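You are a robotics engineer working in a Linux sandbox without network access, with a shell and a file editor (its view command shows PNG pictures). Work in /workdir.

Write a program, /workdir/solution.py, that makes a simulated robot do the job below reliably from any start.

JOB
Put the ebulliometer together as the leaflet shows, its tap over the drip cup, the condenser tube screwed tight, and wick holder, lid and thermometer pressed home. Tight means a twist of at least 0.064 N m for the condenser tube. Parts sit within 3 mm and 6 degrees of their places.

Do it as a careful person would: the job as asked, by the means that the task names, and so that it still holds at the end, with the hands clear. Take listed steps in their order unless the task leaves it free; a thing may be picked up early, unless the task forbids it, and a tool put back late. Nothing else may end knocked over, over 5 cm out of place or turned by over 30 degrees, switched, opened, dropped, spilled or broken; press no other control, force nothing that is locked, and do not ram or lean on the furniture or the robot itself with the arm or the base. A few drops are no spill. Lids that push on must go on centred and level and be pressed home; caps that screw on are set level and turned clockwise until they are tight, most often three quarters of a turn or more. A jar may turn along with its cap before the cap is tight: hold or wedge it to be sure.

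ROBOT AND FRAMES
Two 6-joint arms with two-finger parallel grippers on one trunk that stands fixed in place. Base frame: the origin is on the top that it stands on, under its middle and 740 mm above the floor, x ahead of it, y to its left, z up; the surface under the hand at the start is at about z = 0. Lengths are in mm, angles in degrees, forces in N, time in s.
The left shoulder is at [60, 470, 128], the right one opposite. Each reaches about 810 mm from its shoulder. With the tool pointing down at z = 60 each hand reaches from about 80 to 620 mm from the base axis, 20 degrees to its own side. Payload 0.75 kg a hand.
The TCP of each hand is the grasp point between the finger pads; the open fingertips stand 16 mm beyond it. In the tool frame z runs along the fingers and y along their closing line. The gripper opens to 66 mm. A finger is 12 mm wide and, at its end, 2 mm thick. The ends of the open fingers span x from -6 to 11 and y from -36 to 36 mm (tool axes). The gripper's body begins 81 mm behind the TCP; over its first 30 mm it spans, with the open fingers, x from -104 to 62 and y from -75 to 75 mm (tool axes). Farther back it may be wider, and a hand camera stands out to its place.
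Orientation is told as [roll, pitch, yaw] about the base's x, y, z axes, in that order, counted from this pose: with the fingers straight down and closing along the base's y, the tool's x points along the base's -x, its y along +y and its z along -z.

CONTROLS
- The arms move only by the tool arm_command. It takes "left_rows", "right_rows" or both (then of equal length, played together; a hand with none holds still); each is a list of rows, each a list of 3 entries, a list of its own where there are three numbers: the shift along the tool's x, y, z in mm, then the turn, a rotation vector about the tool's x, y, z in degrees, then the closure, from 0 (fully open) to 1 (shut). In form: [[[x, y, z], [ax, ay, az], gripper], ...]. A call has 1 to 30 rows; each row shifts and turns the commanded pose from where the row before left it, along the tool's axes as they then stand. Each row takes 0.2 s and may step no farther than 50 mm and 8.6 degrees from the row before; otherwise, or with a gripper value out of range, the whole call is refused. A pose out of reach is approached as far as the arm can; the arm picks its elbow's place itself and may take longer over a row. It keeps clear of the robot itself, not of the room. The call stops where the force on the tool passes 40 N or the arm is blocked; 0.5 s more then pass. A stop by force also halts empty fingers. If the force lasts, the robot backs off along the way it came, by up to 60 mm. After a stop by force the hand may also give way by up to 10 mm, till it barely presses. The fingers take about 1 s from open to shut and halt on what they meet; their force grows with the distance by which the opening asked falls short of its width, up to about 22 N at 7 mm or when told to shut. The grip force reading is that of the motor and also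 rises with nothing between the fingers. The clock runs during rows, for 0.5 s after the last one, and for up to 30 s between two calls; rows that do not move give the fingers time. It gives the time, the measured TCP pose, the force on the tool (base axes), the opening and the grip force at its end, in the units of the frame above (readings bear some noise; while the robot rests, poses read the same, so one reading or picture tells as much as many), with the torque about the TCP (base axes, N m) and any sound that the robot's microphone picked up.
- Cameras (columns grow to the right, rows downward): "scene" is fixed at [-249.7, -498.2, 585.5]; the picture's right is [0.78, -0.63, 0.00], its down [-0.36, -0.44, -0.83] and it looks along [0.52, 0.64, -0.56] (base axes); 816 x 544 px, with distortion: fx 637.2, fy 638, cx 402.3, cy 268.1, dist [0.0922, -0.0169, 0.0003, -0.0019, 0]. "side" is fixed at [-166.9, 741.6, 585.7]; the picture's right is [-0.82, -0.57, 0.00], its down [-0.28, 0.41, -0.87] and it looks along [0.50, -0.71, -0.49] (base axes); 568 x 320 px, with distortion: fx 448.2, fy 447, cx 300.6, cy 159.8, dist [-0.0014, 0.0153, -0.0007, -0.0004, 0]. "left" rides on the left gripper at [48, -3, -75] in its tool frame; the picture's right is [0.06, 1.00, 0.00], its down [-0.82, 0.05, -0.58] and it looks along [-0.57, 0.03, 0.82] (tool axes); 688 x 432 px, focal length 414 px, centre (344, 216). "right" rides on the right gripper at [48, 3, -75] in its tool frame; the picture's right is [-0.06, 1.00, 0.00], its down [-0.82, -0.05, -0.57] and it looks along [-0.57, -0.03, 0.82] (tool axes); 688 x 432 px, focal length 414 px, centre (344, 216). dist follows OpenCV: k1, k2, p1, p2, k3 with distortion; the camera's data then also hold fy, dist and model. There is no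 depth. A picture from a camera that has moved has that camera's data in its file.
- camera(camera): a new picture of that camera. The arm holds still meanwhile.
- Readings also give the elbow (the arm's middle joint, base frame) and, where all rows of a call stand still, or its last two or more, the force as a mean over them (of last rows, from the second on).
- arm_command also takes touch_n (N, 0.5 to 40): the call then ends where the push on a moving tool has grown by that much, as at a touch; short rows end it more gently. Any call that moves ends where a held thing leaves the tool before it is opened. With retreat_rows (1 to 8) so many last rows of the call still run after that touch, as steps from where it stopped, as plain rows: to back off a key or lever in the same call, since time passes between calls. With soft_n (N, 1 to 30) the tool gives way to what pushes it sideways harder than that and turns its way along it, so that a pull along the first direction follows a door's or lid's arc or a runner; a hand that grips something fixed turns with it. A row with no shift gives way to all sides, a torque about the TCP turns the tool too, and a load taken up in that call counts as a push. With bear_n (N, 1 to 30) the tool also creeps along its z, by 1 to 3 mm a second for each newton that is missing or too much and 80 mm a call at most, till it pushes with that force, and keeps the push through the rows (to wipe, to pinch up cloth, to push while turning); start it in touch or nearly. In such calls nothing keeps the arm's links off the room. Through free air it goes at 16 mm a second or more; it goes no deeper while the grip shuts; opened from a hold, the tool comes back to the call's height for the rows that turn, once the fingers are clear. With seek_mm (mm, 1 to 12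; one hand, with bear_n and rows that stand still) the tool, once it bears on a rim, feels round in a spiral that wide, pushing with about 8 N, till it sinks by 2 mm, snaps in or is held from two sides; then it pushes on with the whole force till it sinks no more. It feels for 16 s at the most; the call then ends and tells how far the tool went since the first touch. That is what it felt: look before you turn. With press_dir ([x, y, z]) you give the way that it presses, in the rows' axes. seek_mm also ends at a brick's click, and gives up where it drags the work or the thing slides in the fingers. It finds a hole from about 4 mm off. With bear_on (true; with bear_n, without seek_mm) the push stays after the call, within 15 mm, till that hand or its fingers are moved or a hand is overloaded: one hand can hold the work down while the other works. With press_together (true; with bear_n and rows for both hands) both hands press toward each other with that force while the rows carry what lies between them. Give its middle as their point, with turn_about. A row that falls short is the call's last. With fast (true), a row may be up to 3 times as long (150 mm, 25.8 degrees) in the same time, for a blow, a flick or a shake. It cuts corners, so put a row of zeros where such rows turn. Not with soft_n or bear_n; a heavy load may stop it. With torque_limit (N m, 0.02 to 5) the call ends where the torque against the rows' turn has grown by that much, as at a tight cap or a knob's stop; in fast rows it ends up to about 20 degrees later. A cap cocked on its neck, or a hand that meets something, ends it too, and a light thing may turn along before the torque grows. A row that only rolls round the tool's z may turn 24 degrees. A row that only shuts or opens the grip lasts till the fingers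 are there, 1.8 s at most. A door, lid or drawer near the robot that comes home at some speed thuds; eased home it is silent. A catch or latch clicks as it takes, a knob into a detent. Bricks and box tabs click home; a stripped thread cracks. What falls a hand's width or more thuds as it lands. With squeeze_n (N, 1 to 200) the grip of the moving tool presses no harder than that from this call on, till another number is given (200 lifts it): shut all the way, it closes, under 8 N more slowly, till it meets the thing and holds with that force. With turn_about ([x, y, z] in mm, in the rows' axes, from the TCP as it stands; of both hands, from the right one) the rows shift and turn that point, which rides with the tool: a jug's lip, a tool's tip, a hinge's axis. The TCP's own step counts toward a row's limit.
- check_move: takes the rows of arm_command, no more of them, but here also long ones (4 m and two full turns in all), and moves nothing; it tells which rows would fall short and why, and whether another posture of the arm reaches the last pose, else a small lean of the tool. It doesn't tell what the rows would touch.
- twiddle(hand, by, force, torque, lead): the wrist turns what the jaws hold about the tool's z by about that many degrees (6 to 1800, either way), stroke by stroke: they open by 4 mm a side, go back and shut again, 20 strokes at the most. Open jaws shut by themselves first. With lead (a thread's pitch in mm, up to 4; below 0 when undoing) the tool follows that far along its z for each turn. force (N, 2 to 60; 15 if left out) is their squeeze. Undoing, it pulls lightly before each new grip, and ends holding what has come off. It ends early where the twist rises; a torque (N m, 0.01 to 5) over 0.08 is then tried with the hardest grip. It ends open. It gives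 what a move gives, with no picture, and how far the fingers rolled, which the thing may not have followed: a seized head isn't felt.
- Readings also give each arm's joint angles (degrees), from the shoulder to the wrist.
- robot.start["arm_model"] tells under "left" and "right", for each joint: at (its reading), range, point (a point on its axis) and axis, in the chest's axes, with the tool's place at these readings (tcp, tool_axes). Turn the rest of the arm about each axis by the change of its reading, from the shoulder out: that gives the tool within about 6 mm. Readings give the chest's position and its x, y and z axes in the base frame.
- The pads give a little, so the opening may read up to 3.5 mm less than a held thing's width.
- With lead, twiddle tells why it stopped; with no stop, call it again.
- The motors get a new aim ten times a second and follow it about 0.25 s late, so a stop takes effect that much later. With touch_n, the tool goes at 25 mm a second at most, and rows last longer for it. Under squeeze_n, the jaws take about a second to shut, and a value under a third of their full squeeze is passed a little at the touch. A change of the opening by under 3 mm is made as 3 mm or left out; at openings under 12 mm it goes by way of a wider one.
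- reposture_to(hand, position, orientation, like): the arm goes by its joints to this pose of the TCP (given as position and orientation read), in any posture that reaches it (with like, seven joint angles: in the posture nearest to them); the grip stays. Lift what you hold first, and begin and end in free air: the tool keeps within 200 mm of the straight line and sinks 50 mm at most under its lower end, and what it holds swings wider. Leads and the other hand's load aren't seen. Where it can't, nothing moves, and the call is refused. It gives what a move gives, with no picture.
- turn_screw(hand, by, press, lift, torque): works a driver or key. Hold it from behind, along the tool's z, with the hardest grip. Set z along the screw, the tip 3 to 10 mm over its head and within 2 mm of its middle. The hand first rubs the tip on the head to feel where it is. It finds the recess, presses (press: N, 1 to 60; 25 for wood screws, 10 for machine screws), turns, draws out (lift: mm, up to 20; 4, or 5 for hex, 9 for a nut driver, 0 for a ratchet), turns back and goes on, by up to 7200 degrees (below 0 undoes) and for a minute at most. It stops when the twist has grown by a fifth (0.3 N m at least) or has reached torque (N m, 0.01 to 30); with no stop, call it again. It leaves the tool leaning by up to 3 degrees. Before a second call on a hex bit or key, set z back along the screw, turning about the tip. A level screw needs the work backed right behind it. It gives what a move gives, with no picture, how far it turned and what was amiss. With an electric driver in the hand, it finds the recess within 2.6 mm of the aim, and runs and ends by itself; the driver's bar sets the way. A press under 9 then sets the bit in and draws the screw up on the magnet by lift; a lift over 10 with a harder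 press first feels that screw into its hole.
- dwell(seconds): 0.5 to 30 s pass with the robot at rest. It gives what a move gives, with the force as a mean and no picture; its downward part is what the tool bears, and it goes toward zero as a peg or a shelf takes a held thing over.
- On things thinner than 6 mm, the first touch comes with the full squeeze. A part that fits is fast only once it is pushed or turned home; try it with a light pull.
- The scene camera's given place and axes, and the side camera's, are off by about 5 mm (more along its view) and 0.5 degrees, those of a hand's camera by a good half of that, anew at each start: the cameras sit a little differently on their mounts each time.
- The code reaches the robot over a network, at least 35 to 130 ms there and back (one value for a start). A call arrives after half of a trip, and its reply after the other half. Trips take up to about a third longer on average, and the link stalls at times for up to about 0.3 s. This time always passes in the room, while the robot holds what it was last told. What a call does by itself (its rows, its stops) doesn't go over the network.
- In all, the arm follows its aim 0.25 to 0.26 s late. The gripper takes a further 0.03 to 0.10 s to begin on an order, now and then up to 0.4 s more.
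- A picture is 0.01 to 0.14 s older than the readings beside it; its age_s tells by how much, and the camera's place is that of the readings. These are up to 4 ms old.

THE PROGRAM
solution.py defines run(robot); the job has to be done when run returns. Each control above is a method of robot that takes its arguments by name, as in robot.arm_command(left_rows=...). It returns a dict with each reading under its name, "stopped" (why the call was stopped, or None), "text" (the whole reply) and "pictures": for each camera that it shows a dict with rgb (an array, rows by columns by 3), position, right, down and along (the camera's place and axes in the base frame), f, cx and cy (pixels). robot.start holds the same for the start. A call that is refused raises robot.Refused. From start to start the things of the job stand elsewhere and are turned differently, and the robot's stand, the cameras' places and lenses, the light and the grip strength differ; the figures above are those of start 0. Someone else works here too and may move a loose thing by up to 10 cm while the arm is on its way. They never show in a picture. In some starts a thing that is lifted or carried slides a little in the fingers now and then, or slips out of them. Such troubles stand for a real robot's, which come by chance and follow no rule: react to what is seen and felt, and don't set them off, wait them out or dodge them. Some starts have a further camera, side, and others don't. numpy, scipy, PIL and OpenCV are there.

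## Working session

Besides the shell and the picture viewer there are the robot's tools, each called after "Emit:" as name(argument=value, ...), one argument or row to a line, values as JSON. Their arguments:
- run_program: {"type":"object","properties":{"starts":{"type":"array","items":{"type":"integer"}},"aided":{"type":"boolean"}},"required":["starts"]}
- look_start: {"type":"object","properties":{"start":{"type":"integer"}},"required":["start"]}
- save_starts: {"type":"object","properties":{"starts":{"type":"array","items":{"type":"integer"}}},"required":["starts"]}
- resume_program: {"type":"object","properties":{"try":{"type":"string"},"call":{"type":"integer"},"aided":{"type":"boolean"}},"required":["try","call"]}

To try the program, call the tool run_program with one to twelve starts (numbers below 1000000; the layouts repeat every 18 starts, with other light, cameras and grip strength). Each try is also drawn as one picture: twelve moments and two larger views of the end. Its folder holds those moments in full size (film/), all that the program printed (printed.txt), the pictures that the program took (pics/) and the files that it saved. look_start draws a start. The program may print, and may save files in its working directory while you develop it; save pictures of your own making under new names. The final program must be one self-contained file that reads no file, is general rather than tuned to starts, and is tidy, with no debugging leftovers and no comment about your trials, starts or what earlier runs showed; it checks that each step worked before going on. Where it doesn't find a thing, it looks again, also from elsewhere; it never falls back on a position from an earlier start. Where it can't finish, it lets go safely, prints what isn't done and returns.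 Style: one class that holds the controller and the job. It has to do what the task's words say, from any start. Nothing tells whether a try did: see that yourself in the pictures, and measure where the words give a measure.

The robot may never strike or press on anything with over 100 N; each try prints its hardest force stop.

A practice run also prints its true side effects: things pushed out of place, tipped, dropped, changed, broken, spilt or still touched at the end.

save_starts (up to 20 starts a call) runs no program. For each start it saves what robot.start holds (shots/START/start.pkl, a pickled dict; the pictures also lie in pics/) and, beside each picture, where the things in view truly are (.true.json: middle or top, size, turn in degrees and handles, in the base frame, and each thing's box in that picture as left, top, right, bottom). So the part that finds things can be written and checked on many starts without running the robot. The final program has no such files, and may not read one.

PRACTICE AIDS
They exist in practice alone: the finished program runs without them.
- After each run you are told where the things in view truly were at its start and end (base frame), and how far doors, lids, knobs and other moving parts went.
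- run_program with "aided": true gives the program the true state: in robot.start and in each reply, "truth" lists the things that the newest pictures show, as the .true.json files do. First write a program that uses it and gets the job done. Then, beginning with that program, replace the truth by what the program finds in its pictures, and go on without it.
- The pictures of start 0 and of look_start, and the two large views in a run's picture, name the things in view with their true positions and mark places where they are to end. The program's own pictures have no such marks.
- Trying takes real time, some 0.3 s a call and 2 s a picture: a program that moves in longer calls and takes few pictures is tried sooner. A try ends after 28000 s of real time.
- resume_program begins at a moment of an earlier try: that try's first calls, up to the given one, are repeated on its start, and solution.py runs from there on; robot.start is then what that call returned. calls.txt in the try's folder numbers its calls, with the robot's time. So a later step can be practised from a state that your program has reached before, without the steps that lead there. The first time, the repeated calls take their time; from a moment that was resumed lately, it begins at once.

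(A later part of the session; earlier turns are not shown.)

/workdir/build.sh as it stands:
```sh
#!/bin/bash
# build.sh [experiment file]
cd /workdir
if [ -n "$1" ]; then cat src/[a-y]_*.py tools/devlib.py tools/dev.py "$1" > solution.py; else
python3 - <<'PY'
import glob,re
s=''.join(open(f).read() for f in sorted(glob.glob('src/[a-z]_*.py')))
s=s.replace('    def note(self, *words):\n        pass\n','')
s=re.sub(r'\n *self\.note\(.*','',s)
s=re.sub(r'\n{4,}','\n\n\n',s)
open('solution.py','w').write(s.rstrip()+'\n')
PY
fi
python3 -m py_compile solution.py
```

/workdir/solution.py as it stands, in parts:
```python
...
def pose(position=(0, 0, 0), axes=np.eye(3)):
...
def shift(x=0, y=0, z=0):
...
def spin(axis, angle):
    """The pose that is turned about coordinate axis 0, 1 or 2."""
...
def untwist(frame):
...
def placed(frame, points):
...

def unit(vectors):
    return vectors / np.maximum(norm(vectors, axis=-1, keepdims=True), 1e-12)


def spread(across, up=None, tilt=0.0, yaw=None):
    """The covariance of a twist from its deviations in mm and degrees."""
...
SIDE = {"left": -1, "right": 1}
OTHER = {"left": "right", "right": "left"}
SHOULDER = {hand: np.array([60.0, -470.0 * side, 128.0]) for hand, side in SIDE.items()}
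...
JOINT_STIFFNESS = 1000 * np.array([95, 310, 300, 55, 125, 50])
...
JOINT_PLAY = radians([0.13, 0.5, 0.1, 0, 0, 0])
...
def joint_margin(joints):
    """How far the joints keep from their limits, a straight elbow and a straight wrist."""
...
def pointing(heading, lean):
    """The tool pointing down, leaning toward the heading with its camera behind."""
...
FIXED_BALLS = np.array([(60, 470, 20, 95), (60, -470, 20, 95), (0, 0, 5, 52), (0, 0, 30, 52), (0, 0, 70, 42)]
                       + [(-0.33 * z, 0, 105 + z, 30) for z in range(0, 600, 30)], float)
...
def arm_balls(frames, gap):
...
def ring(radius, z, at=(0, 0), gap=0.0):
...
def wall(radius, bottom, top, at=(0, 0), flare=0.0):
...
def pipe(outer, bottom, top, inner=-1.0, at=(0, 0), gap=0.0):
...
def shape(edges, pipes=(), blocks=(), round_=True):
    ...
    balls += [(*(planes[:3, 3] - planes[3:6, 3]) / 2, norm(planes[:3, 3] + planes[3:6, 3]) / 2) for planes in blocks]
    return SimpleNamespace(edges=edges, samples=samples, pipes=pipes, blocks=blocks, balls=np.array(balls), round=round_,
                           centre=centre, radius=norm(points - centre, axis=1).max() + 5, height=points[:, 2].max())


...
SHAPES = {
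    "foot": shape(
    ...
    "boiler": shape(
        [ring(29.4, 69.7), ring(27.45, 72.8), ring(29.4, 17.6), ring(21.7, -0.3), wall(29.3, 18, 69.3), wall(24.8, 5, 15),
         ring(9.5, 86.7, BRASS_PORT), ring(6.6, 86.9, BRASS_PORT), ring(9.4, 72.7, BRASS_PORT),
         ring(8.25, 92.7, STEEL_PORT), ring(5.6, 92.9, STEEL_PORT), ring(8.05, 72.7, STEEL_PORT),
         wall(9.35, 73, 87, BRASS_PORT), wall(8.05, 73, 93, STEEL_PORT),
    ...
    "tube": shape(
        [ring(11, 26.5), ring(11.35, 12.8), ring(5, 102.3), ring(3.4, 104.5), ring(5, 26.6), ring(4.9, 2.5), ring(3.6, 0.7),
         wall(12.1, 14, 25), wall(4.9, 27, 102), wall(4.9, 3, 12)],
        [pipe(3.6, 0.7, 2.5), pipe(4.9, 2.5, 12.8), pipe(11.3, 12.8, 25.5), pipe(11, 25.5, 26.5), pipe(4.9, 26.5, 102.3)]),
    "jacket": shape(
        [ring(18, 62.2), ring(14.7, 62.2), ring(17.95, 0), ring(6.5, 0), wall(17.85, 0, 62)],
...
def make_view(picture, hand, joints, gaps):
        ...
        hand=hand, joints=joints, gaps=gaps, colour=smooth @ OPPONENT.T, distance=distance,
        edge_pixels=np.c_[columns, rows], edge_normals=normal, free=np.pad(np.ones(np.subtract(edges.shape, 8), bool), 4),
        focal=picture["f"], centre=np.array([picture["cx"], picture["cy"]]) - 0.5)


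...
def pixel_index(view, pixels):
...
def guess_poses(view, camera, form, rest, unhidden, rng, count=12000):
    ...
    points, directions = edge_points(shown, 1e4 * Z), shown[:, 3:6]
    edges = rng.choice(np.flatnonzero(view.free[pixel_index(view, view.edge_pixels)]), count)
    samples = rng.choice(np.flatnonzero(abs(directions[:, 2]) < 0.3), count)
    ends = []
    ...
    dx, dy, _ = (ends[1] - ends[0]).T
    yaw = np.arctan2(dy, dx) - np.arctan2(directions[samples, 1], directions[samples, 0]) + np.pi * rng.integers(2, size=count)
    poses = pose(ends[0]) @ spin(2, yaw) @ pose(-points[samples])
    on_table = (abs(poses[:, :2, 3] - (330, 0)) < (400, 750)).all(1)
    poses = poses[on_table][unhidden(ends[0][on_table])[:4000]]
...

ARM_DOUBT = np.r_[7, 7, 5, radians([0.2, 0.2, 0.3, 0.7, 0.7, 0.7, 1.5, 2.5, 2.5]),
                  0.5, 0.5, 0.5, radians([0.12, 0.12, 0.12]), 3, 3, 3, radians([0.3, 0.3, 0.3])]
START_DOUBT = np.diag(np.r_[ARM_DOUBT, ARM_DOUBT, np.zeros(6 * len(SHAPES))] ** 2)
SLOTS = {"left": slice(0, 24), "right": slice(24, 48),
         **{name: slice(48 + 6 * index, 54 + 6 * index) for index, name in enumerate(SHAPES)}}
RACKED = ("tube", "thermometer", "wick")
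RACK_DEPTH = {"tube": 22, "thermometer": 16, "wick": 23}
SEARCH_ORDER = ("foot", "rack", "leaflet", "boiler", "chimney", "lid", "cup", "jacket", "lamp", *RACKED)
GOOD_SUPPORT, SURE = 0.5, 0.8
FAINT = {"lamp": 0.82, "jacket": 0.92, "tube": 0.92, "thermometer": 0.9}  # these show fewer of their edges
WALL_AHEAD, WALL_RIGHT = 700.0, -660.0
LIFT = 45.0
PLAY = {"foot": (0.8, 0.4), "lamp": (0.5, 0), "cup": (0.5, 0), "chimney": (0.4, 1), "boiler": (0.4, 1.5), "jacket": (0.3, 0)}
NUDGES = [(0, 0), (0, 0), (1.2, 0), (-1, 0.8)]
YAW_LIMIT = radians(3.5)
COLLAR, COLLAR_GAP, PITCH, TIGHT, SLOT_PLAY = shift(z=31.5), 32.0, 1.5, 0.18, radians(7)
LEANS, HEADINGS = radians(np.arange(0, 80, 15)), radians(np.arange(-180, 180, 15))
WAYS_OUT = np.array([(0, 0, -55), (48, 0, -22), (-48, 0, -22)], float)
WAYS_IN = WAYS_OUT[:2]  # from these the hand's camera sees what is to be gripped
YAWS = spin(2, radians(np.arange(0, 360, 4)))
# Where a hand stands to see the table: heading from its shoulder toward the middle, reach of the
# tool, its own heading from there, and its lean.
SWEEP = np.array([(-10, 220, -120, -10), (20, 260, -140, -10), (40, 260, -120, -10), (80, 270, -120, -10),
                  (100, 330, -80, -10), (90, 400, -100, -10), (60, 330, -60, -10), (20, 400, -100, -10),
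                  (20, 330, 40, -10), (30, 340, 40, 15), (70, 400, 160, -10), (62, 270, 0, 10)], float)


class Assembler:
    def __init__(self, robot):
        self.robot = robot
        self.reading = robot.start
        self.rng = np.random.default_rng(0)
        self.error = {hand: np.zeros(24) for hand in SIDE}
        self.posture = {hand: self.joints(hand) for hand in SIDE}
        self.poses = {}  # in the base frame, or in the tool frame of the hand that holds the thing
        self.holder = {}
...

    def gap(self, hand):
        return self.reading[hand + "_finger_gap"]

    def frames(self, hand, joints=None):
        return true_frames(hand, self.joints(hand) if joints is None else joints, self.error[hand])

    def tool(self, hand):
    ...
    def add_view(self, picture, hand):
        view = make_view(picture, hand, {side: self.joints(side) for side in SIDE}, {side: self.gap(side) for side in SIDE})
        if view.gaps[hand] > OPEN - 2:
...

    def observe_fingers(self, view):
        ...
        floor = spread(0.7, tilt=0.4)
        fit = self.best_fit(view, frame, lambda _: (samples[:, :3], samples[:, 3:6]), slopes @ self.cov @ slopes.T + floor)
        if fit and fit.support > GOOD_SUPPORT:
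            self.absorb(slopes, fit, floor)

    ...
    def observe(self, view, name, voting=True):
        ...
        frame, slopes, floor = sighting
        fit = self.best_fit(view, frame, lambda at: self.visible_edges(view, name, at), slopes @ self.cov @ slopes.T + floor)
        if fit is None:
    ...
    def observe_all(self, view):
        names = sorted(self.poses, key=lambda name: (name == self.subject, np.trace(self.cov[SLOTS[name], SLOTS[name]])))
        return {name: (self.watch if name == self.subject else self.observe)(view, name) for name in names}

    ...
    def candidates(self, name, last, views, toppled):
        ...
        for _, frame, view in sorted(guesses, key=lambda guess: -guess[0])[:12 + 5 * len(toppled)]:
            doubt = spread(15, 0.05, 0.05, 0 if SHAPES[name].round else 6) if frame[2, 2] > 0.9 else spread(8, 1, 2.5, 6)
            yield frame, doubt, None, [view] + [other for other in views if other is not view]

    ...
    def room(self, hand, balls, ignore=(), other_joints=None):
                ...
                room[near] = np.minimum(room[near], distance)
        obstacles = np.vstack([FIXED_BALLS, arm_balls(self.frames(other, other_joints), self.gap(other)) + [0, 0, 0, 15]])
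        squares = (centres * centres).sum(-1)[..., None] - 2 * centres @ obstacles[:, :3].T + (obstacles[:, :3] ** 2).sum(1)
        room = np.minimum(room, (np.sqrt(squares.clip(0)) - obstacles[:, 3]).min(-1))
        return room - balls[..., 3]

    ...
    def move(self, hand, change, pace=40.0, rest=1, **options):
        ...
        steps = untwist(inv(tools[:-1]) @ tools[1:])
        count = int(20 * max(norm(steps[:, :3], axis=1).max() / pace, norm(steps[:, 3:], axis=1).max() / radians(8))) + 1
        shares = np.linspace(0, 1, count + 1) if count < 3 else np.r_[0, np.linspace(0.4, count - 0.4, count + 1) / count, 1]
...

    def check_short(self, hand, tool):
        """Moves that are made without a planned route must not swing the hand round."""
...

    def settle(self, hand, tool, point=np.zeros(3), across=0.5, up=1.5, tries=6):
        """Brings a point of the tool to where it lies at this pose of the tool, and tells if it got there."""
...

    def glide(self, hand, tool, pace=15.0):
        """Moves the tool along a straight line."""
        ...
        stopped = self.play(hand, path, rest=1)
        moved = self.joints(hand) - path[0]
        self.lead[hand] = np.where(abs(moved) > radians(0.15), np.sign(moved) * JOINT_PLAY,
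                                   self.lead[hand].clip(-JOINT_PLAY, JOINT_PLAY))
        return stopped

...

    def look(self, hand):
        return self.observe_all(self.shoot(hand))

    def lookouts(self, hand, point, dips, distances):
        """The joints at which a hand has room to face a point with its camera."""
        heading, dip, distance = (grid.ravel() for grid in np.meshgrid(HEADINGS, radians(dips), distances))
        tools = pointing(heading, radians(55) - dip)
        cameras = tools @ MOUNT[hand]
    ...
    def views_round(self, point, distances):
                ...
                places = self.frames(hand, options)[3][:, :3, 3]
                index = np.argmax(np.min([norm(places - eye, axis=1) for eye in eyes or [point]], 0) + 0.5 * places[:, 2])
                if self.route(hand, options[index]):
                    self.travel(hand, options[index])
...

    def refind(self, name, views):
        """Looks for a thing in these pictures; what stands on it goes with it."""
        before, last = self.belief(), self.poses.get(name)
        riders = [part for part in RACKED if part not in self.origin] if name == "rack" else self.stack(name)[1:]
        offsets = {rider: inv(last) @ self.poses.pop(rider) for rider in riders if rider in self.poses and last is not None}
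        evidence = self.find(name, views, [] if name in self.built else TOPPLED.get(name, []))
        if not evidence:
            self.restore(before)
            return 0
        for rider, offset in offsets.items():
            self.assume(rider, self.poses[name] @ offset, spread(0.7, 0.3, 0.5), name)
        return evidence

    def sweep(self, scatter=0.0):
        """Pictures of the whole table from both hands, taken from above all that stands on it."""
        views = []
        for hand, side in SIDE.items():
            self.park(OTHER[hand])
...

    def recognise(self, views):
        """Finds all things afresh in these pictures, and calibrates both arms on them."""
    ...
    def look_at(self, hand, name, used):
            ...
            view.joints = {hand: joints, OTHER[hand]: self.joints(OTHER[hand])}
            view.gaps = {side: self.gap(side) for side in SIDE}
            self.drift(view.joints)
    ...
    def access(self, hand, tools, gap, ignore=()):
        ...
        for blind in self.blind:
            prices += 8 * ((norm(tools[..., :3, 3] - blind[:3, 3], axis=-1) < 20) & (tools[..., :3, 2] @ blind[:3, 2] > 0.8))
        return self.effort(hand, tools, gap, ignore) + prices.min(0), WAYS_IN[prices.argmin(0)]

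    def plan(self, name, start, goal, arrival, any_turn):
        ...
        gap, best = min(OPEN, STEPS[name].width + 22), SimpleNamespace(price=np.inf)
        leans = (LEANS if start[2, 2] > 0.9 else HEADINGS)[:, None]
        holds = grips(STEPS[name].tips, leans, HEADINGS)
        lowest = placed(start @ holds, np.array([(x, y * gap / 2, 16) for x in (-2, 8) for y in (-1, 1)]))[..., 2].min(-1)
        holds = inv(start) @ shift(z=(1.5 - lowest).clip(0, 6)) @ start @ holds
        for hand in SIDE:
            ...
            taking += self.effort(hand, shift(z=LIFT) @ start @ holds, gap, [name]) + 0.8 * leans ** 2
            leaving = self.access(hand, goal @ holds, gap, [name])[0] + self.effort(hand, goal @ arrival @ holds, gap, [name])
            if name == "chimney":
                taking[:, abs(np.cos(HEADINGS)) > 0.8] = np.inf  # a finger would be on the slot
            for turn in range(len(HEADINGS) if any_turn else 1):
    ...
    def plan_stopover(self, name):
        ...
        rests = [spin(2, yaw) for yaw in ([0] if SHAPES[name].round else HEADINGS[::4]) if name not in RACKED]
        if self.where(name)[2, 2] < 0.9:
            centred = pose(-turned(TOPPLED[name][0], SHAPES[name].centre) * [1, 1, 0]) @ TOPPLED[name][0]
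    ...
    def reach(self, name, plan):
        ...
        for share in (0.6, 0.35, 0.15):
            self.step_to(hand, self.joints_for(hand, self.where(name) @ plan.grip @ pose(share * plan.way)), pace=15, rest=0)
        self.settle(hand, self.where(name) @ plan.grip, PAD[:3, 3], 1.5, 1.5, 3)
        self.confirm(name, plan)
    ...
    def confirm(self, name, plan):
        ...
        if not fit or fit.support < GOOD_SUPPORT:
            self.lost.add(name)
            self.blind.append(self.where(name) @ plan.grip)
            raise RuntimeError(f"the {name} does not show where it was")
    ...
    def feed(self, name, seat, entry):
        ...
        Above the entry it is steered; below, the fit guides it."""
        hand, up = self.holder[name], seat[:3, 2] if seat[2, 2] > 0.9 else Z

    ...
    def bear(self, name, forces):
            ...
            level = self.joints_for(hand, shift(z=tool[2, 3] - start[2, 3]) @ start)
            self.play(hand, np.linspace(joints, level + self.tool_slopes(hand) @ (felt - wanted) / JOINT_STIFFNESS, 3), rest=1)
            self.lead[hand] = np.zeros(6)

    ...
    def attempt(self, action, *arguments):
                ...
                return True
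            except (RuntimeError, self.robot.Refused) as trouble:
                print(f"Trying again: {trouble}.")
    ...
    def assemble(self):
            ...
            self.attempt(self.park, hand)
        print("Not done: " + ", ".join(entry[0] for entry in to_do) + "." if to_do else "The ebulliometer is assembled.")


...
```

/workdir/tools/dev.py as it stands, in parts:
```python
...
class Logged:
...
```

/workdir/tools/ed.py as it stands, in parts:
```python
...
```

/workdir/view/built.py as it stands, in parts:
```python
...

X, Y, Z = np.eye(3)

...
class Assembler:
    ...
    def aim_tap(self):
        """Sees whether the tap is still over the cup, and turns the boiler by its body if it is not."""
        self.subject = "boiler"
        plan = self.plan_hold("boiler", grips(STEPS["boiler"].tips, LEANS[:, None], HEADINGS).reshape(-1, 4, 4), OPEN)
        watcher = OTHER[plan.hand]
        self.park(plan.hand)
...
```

```bash
cd /workdir && python3 - <<'EOF'
exec(open('tools/ed.py').read())
# behaviour
sub(e,'''    def look(self, hand):
        return self.observe_all(self.shoot(hand))
''','''    def look(self, hand):
        """Fits all things to a new picture; one that is plainly gone from the table counts as lost."""
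        fits = self.observe_all(self.shoot(hand))
        loose = fits.keys() - {"leaflet", self.subject, *RACKED, *self.built[1:]}
        self.lost |= {name for name in loose if fits[name] and fits[name].count >= 40 and fits[name].support < 0.1}
        return fits
''')
cut(e,'    def refind(self','    def sweep(self','''    def refind(self, name, views):
        """Looks for a thing in these pictures; what stands on it goes with it."""
        before, last = self.belief(), self.poses.get(name)
        riders = set(RACKED) - self.origin.keys() if name == "rack" else self.stack(name)[1:]
        offsets = {} if last is None else {rider: inv(last) @ self.poses.pop(rider)
                                           for rider in sorted(self.poses.keys() & riders)}
        evidence = self.find(name, views, [] if name in self.built else TOPPLED.get(name, []))
        if not evidence:
            self.restore(before)
            return 0
        for rider, offset in offsets.items():
            if name == "rack" and self.poses[name][:, 0] @ last[:, 0] < 0:  # it looks the same both ways
                offset = spin(2, np.pi) @ offset
            self.assume(rider, self.poses[name] @ offset, spread(0.7, 0.3, 0.5), name)
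        return evidence

''')
sub(f,'''            self.lost.add(name)
            self.blind''','''            self.lost |= {name, "rack"} if name in RACKED and name not in self.origin else {name}
            self.blind''')
sub(f,'except (RuntimeError, self.robot.Refused)','except (RuntimeError, ValueError, self.robot.Refused)')
sub(pi,'''    edges = rng.choice(np.flatnonzero(view.free[pixel_index(view, view.edge_pixels)]), count)
''','''    edges = np.flatnonzero(view.free[pixel_index(view, view.edge_pixels)])
    if not len(edges):
        return []
    edges = rng.choice(edges, count)
''')
# layout
sub(sh,'''    return SimpleNamespace(edges=edges, samples=samples, pipes=pipes, blocks=blocks, balls=np.array(balls), round=round_,
''','''    return SimpleNamespace(samples=samples, pipes=pipes, blocks=blocks, balls=np.array(balls), round=round_,
''')
sub(sh,'''ring(21.7, -0.3), wall(29.3, 18, 69.3), wall(24.8, 5, 15),
''','''ring(21.7, -0.3),
         wall(29.3, 18, 69.3), wall(24.8, 5, 15),
''')
sub(sh,'''ring(4.9, 2.5), ring(3.6, 0.7),
         wall''','''ring(4.9, 2.5),
         ring(3.6, 0.7), wall''')
sub(sh,'''pipe(11, 25.5, 26.5), pipe(4.9, 26.5, 102.3)''','''pipe(11, 25.5, 26.5),
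         pipe(4.9, 26.5, 102.3)''')
sub(pi,'''        edge_pixels=np.c_[columns, rows], edge_normals=normal, free=np.pad(np.ones(np.subtract(edges.shape, 8), bool), 4),
''','''        edge_pixels=np.c_[columns, rows], edge_normals=normal,
        free=np.pad(np.ones(np.subtract(edges.shape, 8), bool), 4),
''')
sub(pi,'''directions[samples, 0]) + np.pi * rng.integers(2, size=count)
''','''directions[samples, 0])
    yaw += np.pi * rng.integers(2, size=count)
''')
cut(d,'ARM_DOUBT =','class Assembler','''ARM_DOUBT = np.r_[7, 7, 5, radians([0.2, 0.2, 0.3, 0.7, 0.7, 0.7, 1.5, 2.5, 2.5]),
                  0.5, 0.5, 0.5, radians([0.12, 0.12, 0.12]), 3, 3, 3, radians([0.3, 0.3, 0.3])]
START_DOUBT = np.diag(np.r_[ARM_DOUBT, ARM_DOUBT, np.zeros(6 * len(SHAPES))] ** 2)
SLOTS = {"left": slice(0, 24), "right": slice(24, 48),  # where each arm and thing lies in the filter's state
         **{name: slice(48 + 6 * index, 54 + 6 * index) for index, name in enumerate(SHAPES)}}

RACKED = ("tube", "thermometer", "wick")
RACK_DEPTH = {"tube": 22, "thermometer": 16, "wick": 23}
SEARCH_ORDER = ("foot", "rack", "leaflet", "boiler", "chimney", "lid", "cup", "jacket", "lamp", *RACKED)
GOOD_SUPPORT = 0.5  # the share of its edges that a thing must show in a picture
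FAINT = {"lamp": 0.82, "jacket": 0.92, "tube": 0.92, "thermometer": 0.9}  # these show fewer of theirs
SURE = 0.8  # the evidence that ends a search
YAWS = spin(2, radians(np.arange(0, 360, 4)))
# Where a hand stands to see the table: heading from its shoulder toward the middle, reach of the
# tool, its own heading from there, and its lean.
SWEEP = np.array([(-10, 220, -120, -10), (20, 260, -140, -10), (40, 260, -120, -10), (80, 270, -120, -10),
                  (100, 330, -80, -10), (90, 400, -100, -10), (60, 330, -60, -10), (20, 400, -100, -10),
                  (20, 330, 40, -10), (30, 340, 40, 15), (70, 400, 160, -10), (62, 270, 0, 10)], float)

WALL_AHEAD, WALL_RIGHT = 700.0, -660.0
LIFT = 45.0
LEANS, HEADINGS = radians(np.arange(0, 80, 15)), radians(np.arange(-180, 180, 15))
WAYS_OUT = np.array([(0, 0, -55), (48, 0, -22), (-48, 0, -22)], float)
WAYS_IN = WAYS_OUT[:2]  # from these the hand's camera sees what is to be gripped

# How far a fitted part can shift (mm) and turn (degrees) in its seat.
PLAY = {"foot": (0.8, 0.4), "lamp": (0.5, 0), "cup": (0.5, 0), "chimney": (0.4, 1), "boiler": (0.4, 1.5),
        "jacket": (0.3, 0)}
NUDGES = [(0, 0), (0, 0), (1.2, 0), (-1, 0.8)]  # the aim of each try at a seat
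COLLAR, COLLAR_GAP, PITCH = shift(z=31.5), 32.0, 1.5
TIGHT = 0.18  # N m over the idle twist; leaves a margin for the friction of the joints
SLOT_PLAY, YAW_LIMIT = radians(7), radians(3.5)  # of the tap in the chimney's slot, and over the cup


''')
sub(d,'''    def gap(self, hand):
        return self.reading[hand + "_finger_gap"]
''','''    def gap(self, hand):
        return self.reading[hand + "_finger_gap"]

    def gaps(self):
        return {hand: self.gap(hand) for hand in SIDE}
''')
sub(d,'{side: self.joints(side) for side in SIDE}, {side: self.gap(side) for side in SIDE})','{side: self.joints(side) for side in SIDE}, self.gaps())')
sub(f,'view.gaps = {side: self.gap(side) for side in SIDE}','view.gaps = self.gaps()')
sub(d,'''        fit = self.best_fit(view, frame, lambda _: (samples[:, :3], samples[:, 3:6]), slopes @ self.cov @ slopes.T + floor)
''','''        prior = slopes @ self.cov @ slopes.T + floor
        fit = self.best_fit(view, frame, lambda _: (samples[:, :3], samples[:, 3:6]), prior)
''')
sub(d,'lambda at: self.visible_edges(view, name, at), slopes','partial(self.visible_edges, view, name), slopes')
sub(d,'''        names = sorted(self.poses, key=lambda name: (name == self.subject, np.trace(self.cov[SLOTS[name], SLOTS[name]])))
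''','''        """Observes the best known things first and the subject last."""
        variances = self.cov.diagonal()
        names = sorted(self.poses, key=lambda name: (name == self.subject, variances[SLOTS[name]].sum()))
''')
sub(d,'''            doubt = spread(15, 0.05, 0.05, 0 if SHAPES[name].round else 6) if frame[2, 2] > 0.9 else spread(8, 1, 2.5, 6)
''','''            doubt = spread(15, 0.05, 0.05, 6 * (not SHAPES[name].round)) if is_upright(frame) else spread(8, 1, 2.5, 6)
''')
sub(ga,'''def unit(vectors):''','''def is_upright(frame):
    return frame[2, 2] > 0.9


def unit(vectors):''')
sub(f,'start[2, 2] > 0.9','is_upright(start)');sub(f,'self.where(name)[2, 2] < 0.9','not is_upright(self.where(name))')
sub(f,'frame[2, 2] > 0.9','is_upright(frame)');sub(f,'seat[2, 2] > 0.9','is_upright(seat)')
sub(e,'''        obstacles = np.vstack([FIXED_BALLS, arm_balls(self.frames(other, other_joints), self.gap(other)) + [0, 0, 0, 15]])
        squares = (centres * centres).sum(-1)[..., None] - 2 * centres @ obstacles[:, :3].T + (obstacles[:, :3] ** 2).sum(1)
        room = np.minimum(room, (np.sqrt(squares.clip(0)) - obstacles[:, 3]).min(-1))
''','''        robot = np.vstack([FIXED_BALLS, arm_balls(self.frames(other, other_joints), self.gap(other)) + [0, 0, 0, 15]])
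        squares = (centres * centres).sum(-1)[..., None] - 2 * centres @ robot[:, :3].T + (robot[:, :3] ** 2).sum(1)
        room = np.minimum(room, (np.sqrt(squares.clip(0)) - robot[:, 3]).min(-1))
''')
cut(e,'        count = int(20 * max(','    def check_short','''        count = int(20 * (norm(steps.reshape(-1, 2, 3), axis=2) / (pace, radians(8))).max()) + 1
        if count < 3:
            shares = np.linspace(0, 1, count + 1)
        else:  # with a gentle start and end
            shares = np.r_[0, np.linspace(0.4, count - 0.4, count + 1) / count, 1]
        stopped = self.play(hand, before + shares[:, None] * change, rest, **options)
        self.reset_lead(hand, before)
        return stopped

    def reset_lead(self, hand, before):
        """After a move through free air, each joint that has moved trails by its play."""
        moved = self.joints(hand) - before
        self.lead[hand] = np.where(abs(moved) > radians(0.15), np.sign(moved) * JOINT_PLAY,
                                   self.lead[hand].clip(-JOINT_PLAY, JOINT_PLAY))

''')
sub(e,'''        moved = self.joints(hand) - path[0]
        self.lead[hand] = np.where(abs(moved) > radians(0.15), np.sign(moved) * JOINT_PLAY,
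                                   self.lead[hand].clip(-JOINT_PLAY, JOINT_PLAY))
''','''        self.reset_lead(hand, path[0])
''')
cut(e,'    def settle(self','    def glide(self','''    def settle(self, hand, tool, point, across, up, tries):
        """Steps toward a pose of the tool till this point of it is close enough, across and in height."""
        for _ in range(tries):
            miss = (placed(self.tool(hand), point[None]) - placed(tool, point[None]))[0]
            turn = norm(untwist(inv(tool) @ self.tool(hand))[3:])
            if norm(miss[:2]) < across and abs(miss[2]) < up and turn < radians(0.6):
                return
            goal = self.joints_for(hand, tool)
            if np.isnan(goal).any() or self.step_to(hand, goal, pace=15):
                return

''')
sub(e,'''                index = np.argmax(np.min([norm(places - eye, axis=1) for eye in eyes or [point]], 0) + 0.5 * places[:, 2])
''','''                novelty = np.min([norm(places - eye, axis=1) for eye in eyes or [point]], 0)
                index = np.argmax(novelty + 0.5 * places[:, 2])
''')
cut(e,'    def sweep(self','    def recognise','''    def sweep(self, scatter):
        """Pictures of the whole table from the free hands, taken from above all that stands on it."""
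        views = []
        for hand, side in SIDE.items():
            self.park(OTHER[hand])
            if hand in self.holder.values():
                continue
            stands = SWEEP + scatter * self.rng.uniform((-10, -40, -30, 0), (10, 10, 30, 25), SWEEP.shape)
            for heading, reach, twirl, lean in stands:
                tool = (pose(SHOULDER[hand] * [1, 1, 0]) @ spin(2, side * radians(heading)) @ shift(reach, 0, 300)
                        @ pointing(side * radians(twirl), radians(lean)))
                goal = self.joints_for(hand, tool)
                if joint_margin(goal) > 0 and self.clearance(hand, goal[None])[0] > 30:
                    self.travel(hand, goal)
                    views.append(self.shoot(hand))
        return views

''')
sub(f,'''            prices += 8 * ((norm(tools[..., :3, 3] - blind[:3, 3], axis=-1) < 20) & (tools[..., :3, 2] @ blind[:3, 2] > 0.8))
''','''            offsets = inv(blind) @ tools
            prices += 8 * ((norm(offsets[..., :3, 3], axis=-1) < 20) & (offsets[..., 2, 2] > 0.8))
''')
sub(f,'''        lowest = placed(start @ holds, np.array([(x, y * gap / 2, 16) for x in (-2, 8) for y in (-1, 1)]))[..., 2].min(-1)
''','''        fingertips = np.array([(x, y * gap / 2, 16) for x in (-2, 8) for y in (-1, 1)])
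        lowest = placed(start @ holds, fingertips)[..., 2].min(-1)
''')
sub(f,'''            leaving = self.access(hand, goal @ holds, gap, [name])[0] + self.effort(hand, goal @ arrival @ holds, gap, [name])
''','''            leaving = self.access(hand, goal @ holds, gap, [name])[0]
            leaving += self.effort(hand, goal @ arrival @ holds, gap, [name])
''')
sub(f,'''            self.step_to(hand, self.joints_for(hand, self.where(name) @ plan.grip @ pose(share * plan.way)), pace=15, rest=0)
''','''            tool = self.where(name) @ plan.grip @ pose(share * plan.way)
            self.step_to(hand, self.joints_for(hand, tool), pace=15, rest=0)
''')
sub(f,'''            self.play(hand, np.linspace(joints, level + self.tool_slopes(hand) @ (felt - wanted) / JOINT_STIFFNESS, 3), rest=1)
''','''            strain = self.tool_slopes(hand) @ (felt - wanted) / JOINT_STIFFNESS
            self.play(hand, np.linspace(joints, level + strain, 3), rest=1)
''')
sub(f,'''        print("Not done: " + ", ".join(entry[0] for entry in to_do) + "." if to_do else "The ebulliometer is assembled.")
''','''        if to_do:
            print(f"Not done: {', '.join(entry[0] for entry in to_do)}.")
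        else:
            print("The ebulliometer is assembled.")
''')
EOF
./build.sh; awk 'length>120 {print FILENAME":"FNR": "$0}' solution.py; grep -n "settle(" src/*.py | grep -v unsettle
python3 - <<'EOF'
import ast,re
s=open('/workdir/solution.py').read();t=ast.parse(s)
names=[n.name for n in ast.walk(t) if isinstance(n,ast.FunctionDef)]+[x.id for n in t.body if isinstance(n,ast.Assign) for y in n.targets for x in ast.walk(y) if isinstance(x,ast.Name)]
print([n for n in names if len(re.findall(r'\b'+n+r'\b',s))<2])
EOF
```

```text
src/e_motion.py:84:    def settle(self, hand, tool, point, across, up, tries):
src/f_skills.py:138:        self.settle(hand, self.where(name) @ plan.grip, PAD[:3, 3], 1.5, 1.5, 3)
src/f_skills.py:140:        self.settle(hand, self.where(name) @ plan.grip, PAD[:3, 3], 1.1, 1.1, 4)
src/f_skills.py:377:            self.settle(hand, pose(collar[:3, 3], self.tool(hand)[:3, :3]), 12 * Z, 1.2, 1.5, 3)
['run', '__init__', 'X', 'Y']
```

```bash
cd /workdir && python3 - <<'EOF'
exec(open('tools/ed.py').read())
sub(ga,'X, Y, Z = np.eye(3)','Z = np.array([0.0, 0.0, 1.0])')
sub(f,'''        self.subject = "boiler"
        plan''','''        self.subject = "boiler"
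        self.prepare()
        plan''')
EOF
cat > exp/stale.py <<'EOF'
def experiment(A,R):
    s=A.survey;rng=np.random.default_rng(int(R.start['left_position'][0]*1000+R.start['right_position'][0]*10));k=rng.integers(3)
    def survey():
        s();R.notes.clear();R.notes.append('#0 survey '+' '.join('%s %.0f'%(n[:4],norm((tpose(R.truth[n])-A.poses[n])[:3,3])) for n in A.poses if n in R.truth));A.drawing=2;A.lost and print('lost',A.lost)
        if k==0:
            way=unit((A.poses['wick']-A.poses['tube'])[:3,3]*[1,1,0]);way=35*way+rng.choice([-25,25])*np.cross(Z,way)
            for n in('rack',*RACKED): A.poses[n]=pose(way)@A.poses[n]
            print('stale rack')
        if k==1:
            n=rng.choice(['jacket','lid']);a=rng.uniform(0,7);A.poses[n]=shift(60*np.cos(a),60*np.sin(a))@A.poses[n];print('stale',n)
    A.survey=survey;A.assemble()
EOF
./build.sh exp/stale.py
```

```text
(no output)
```

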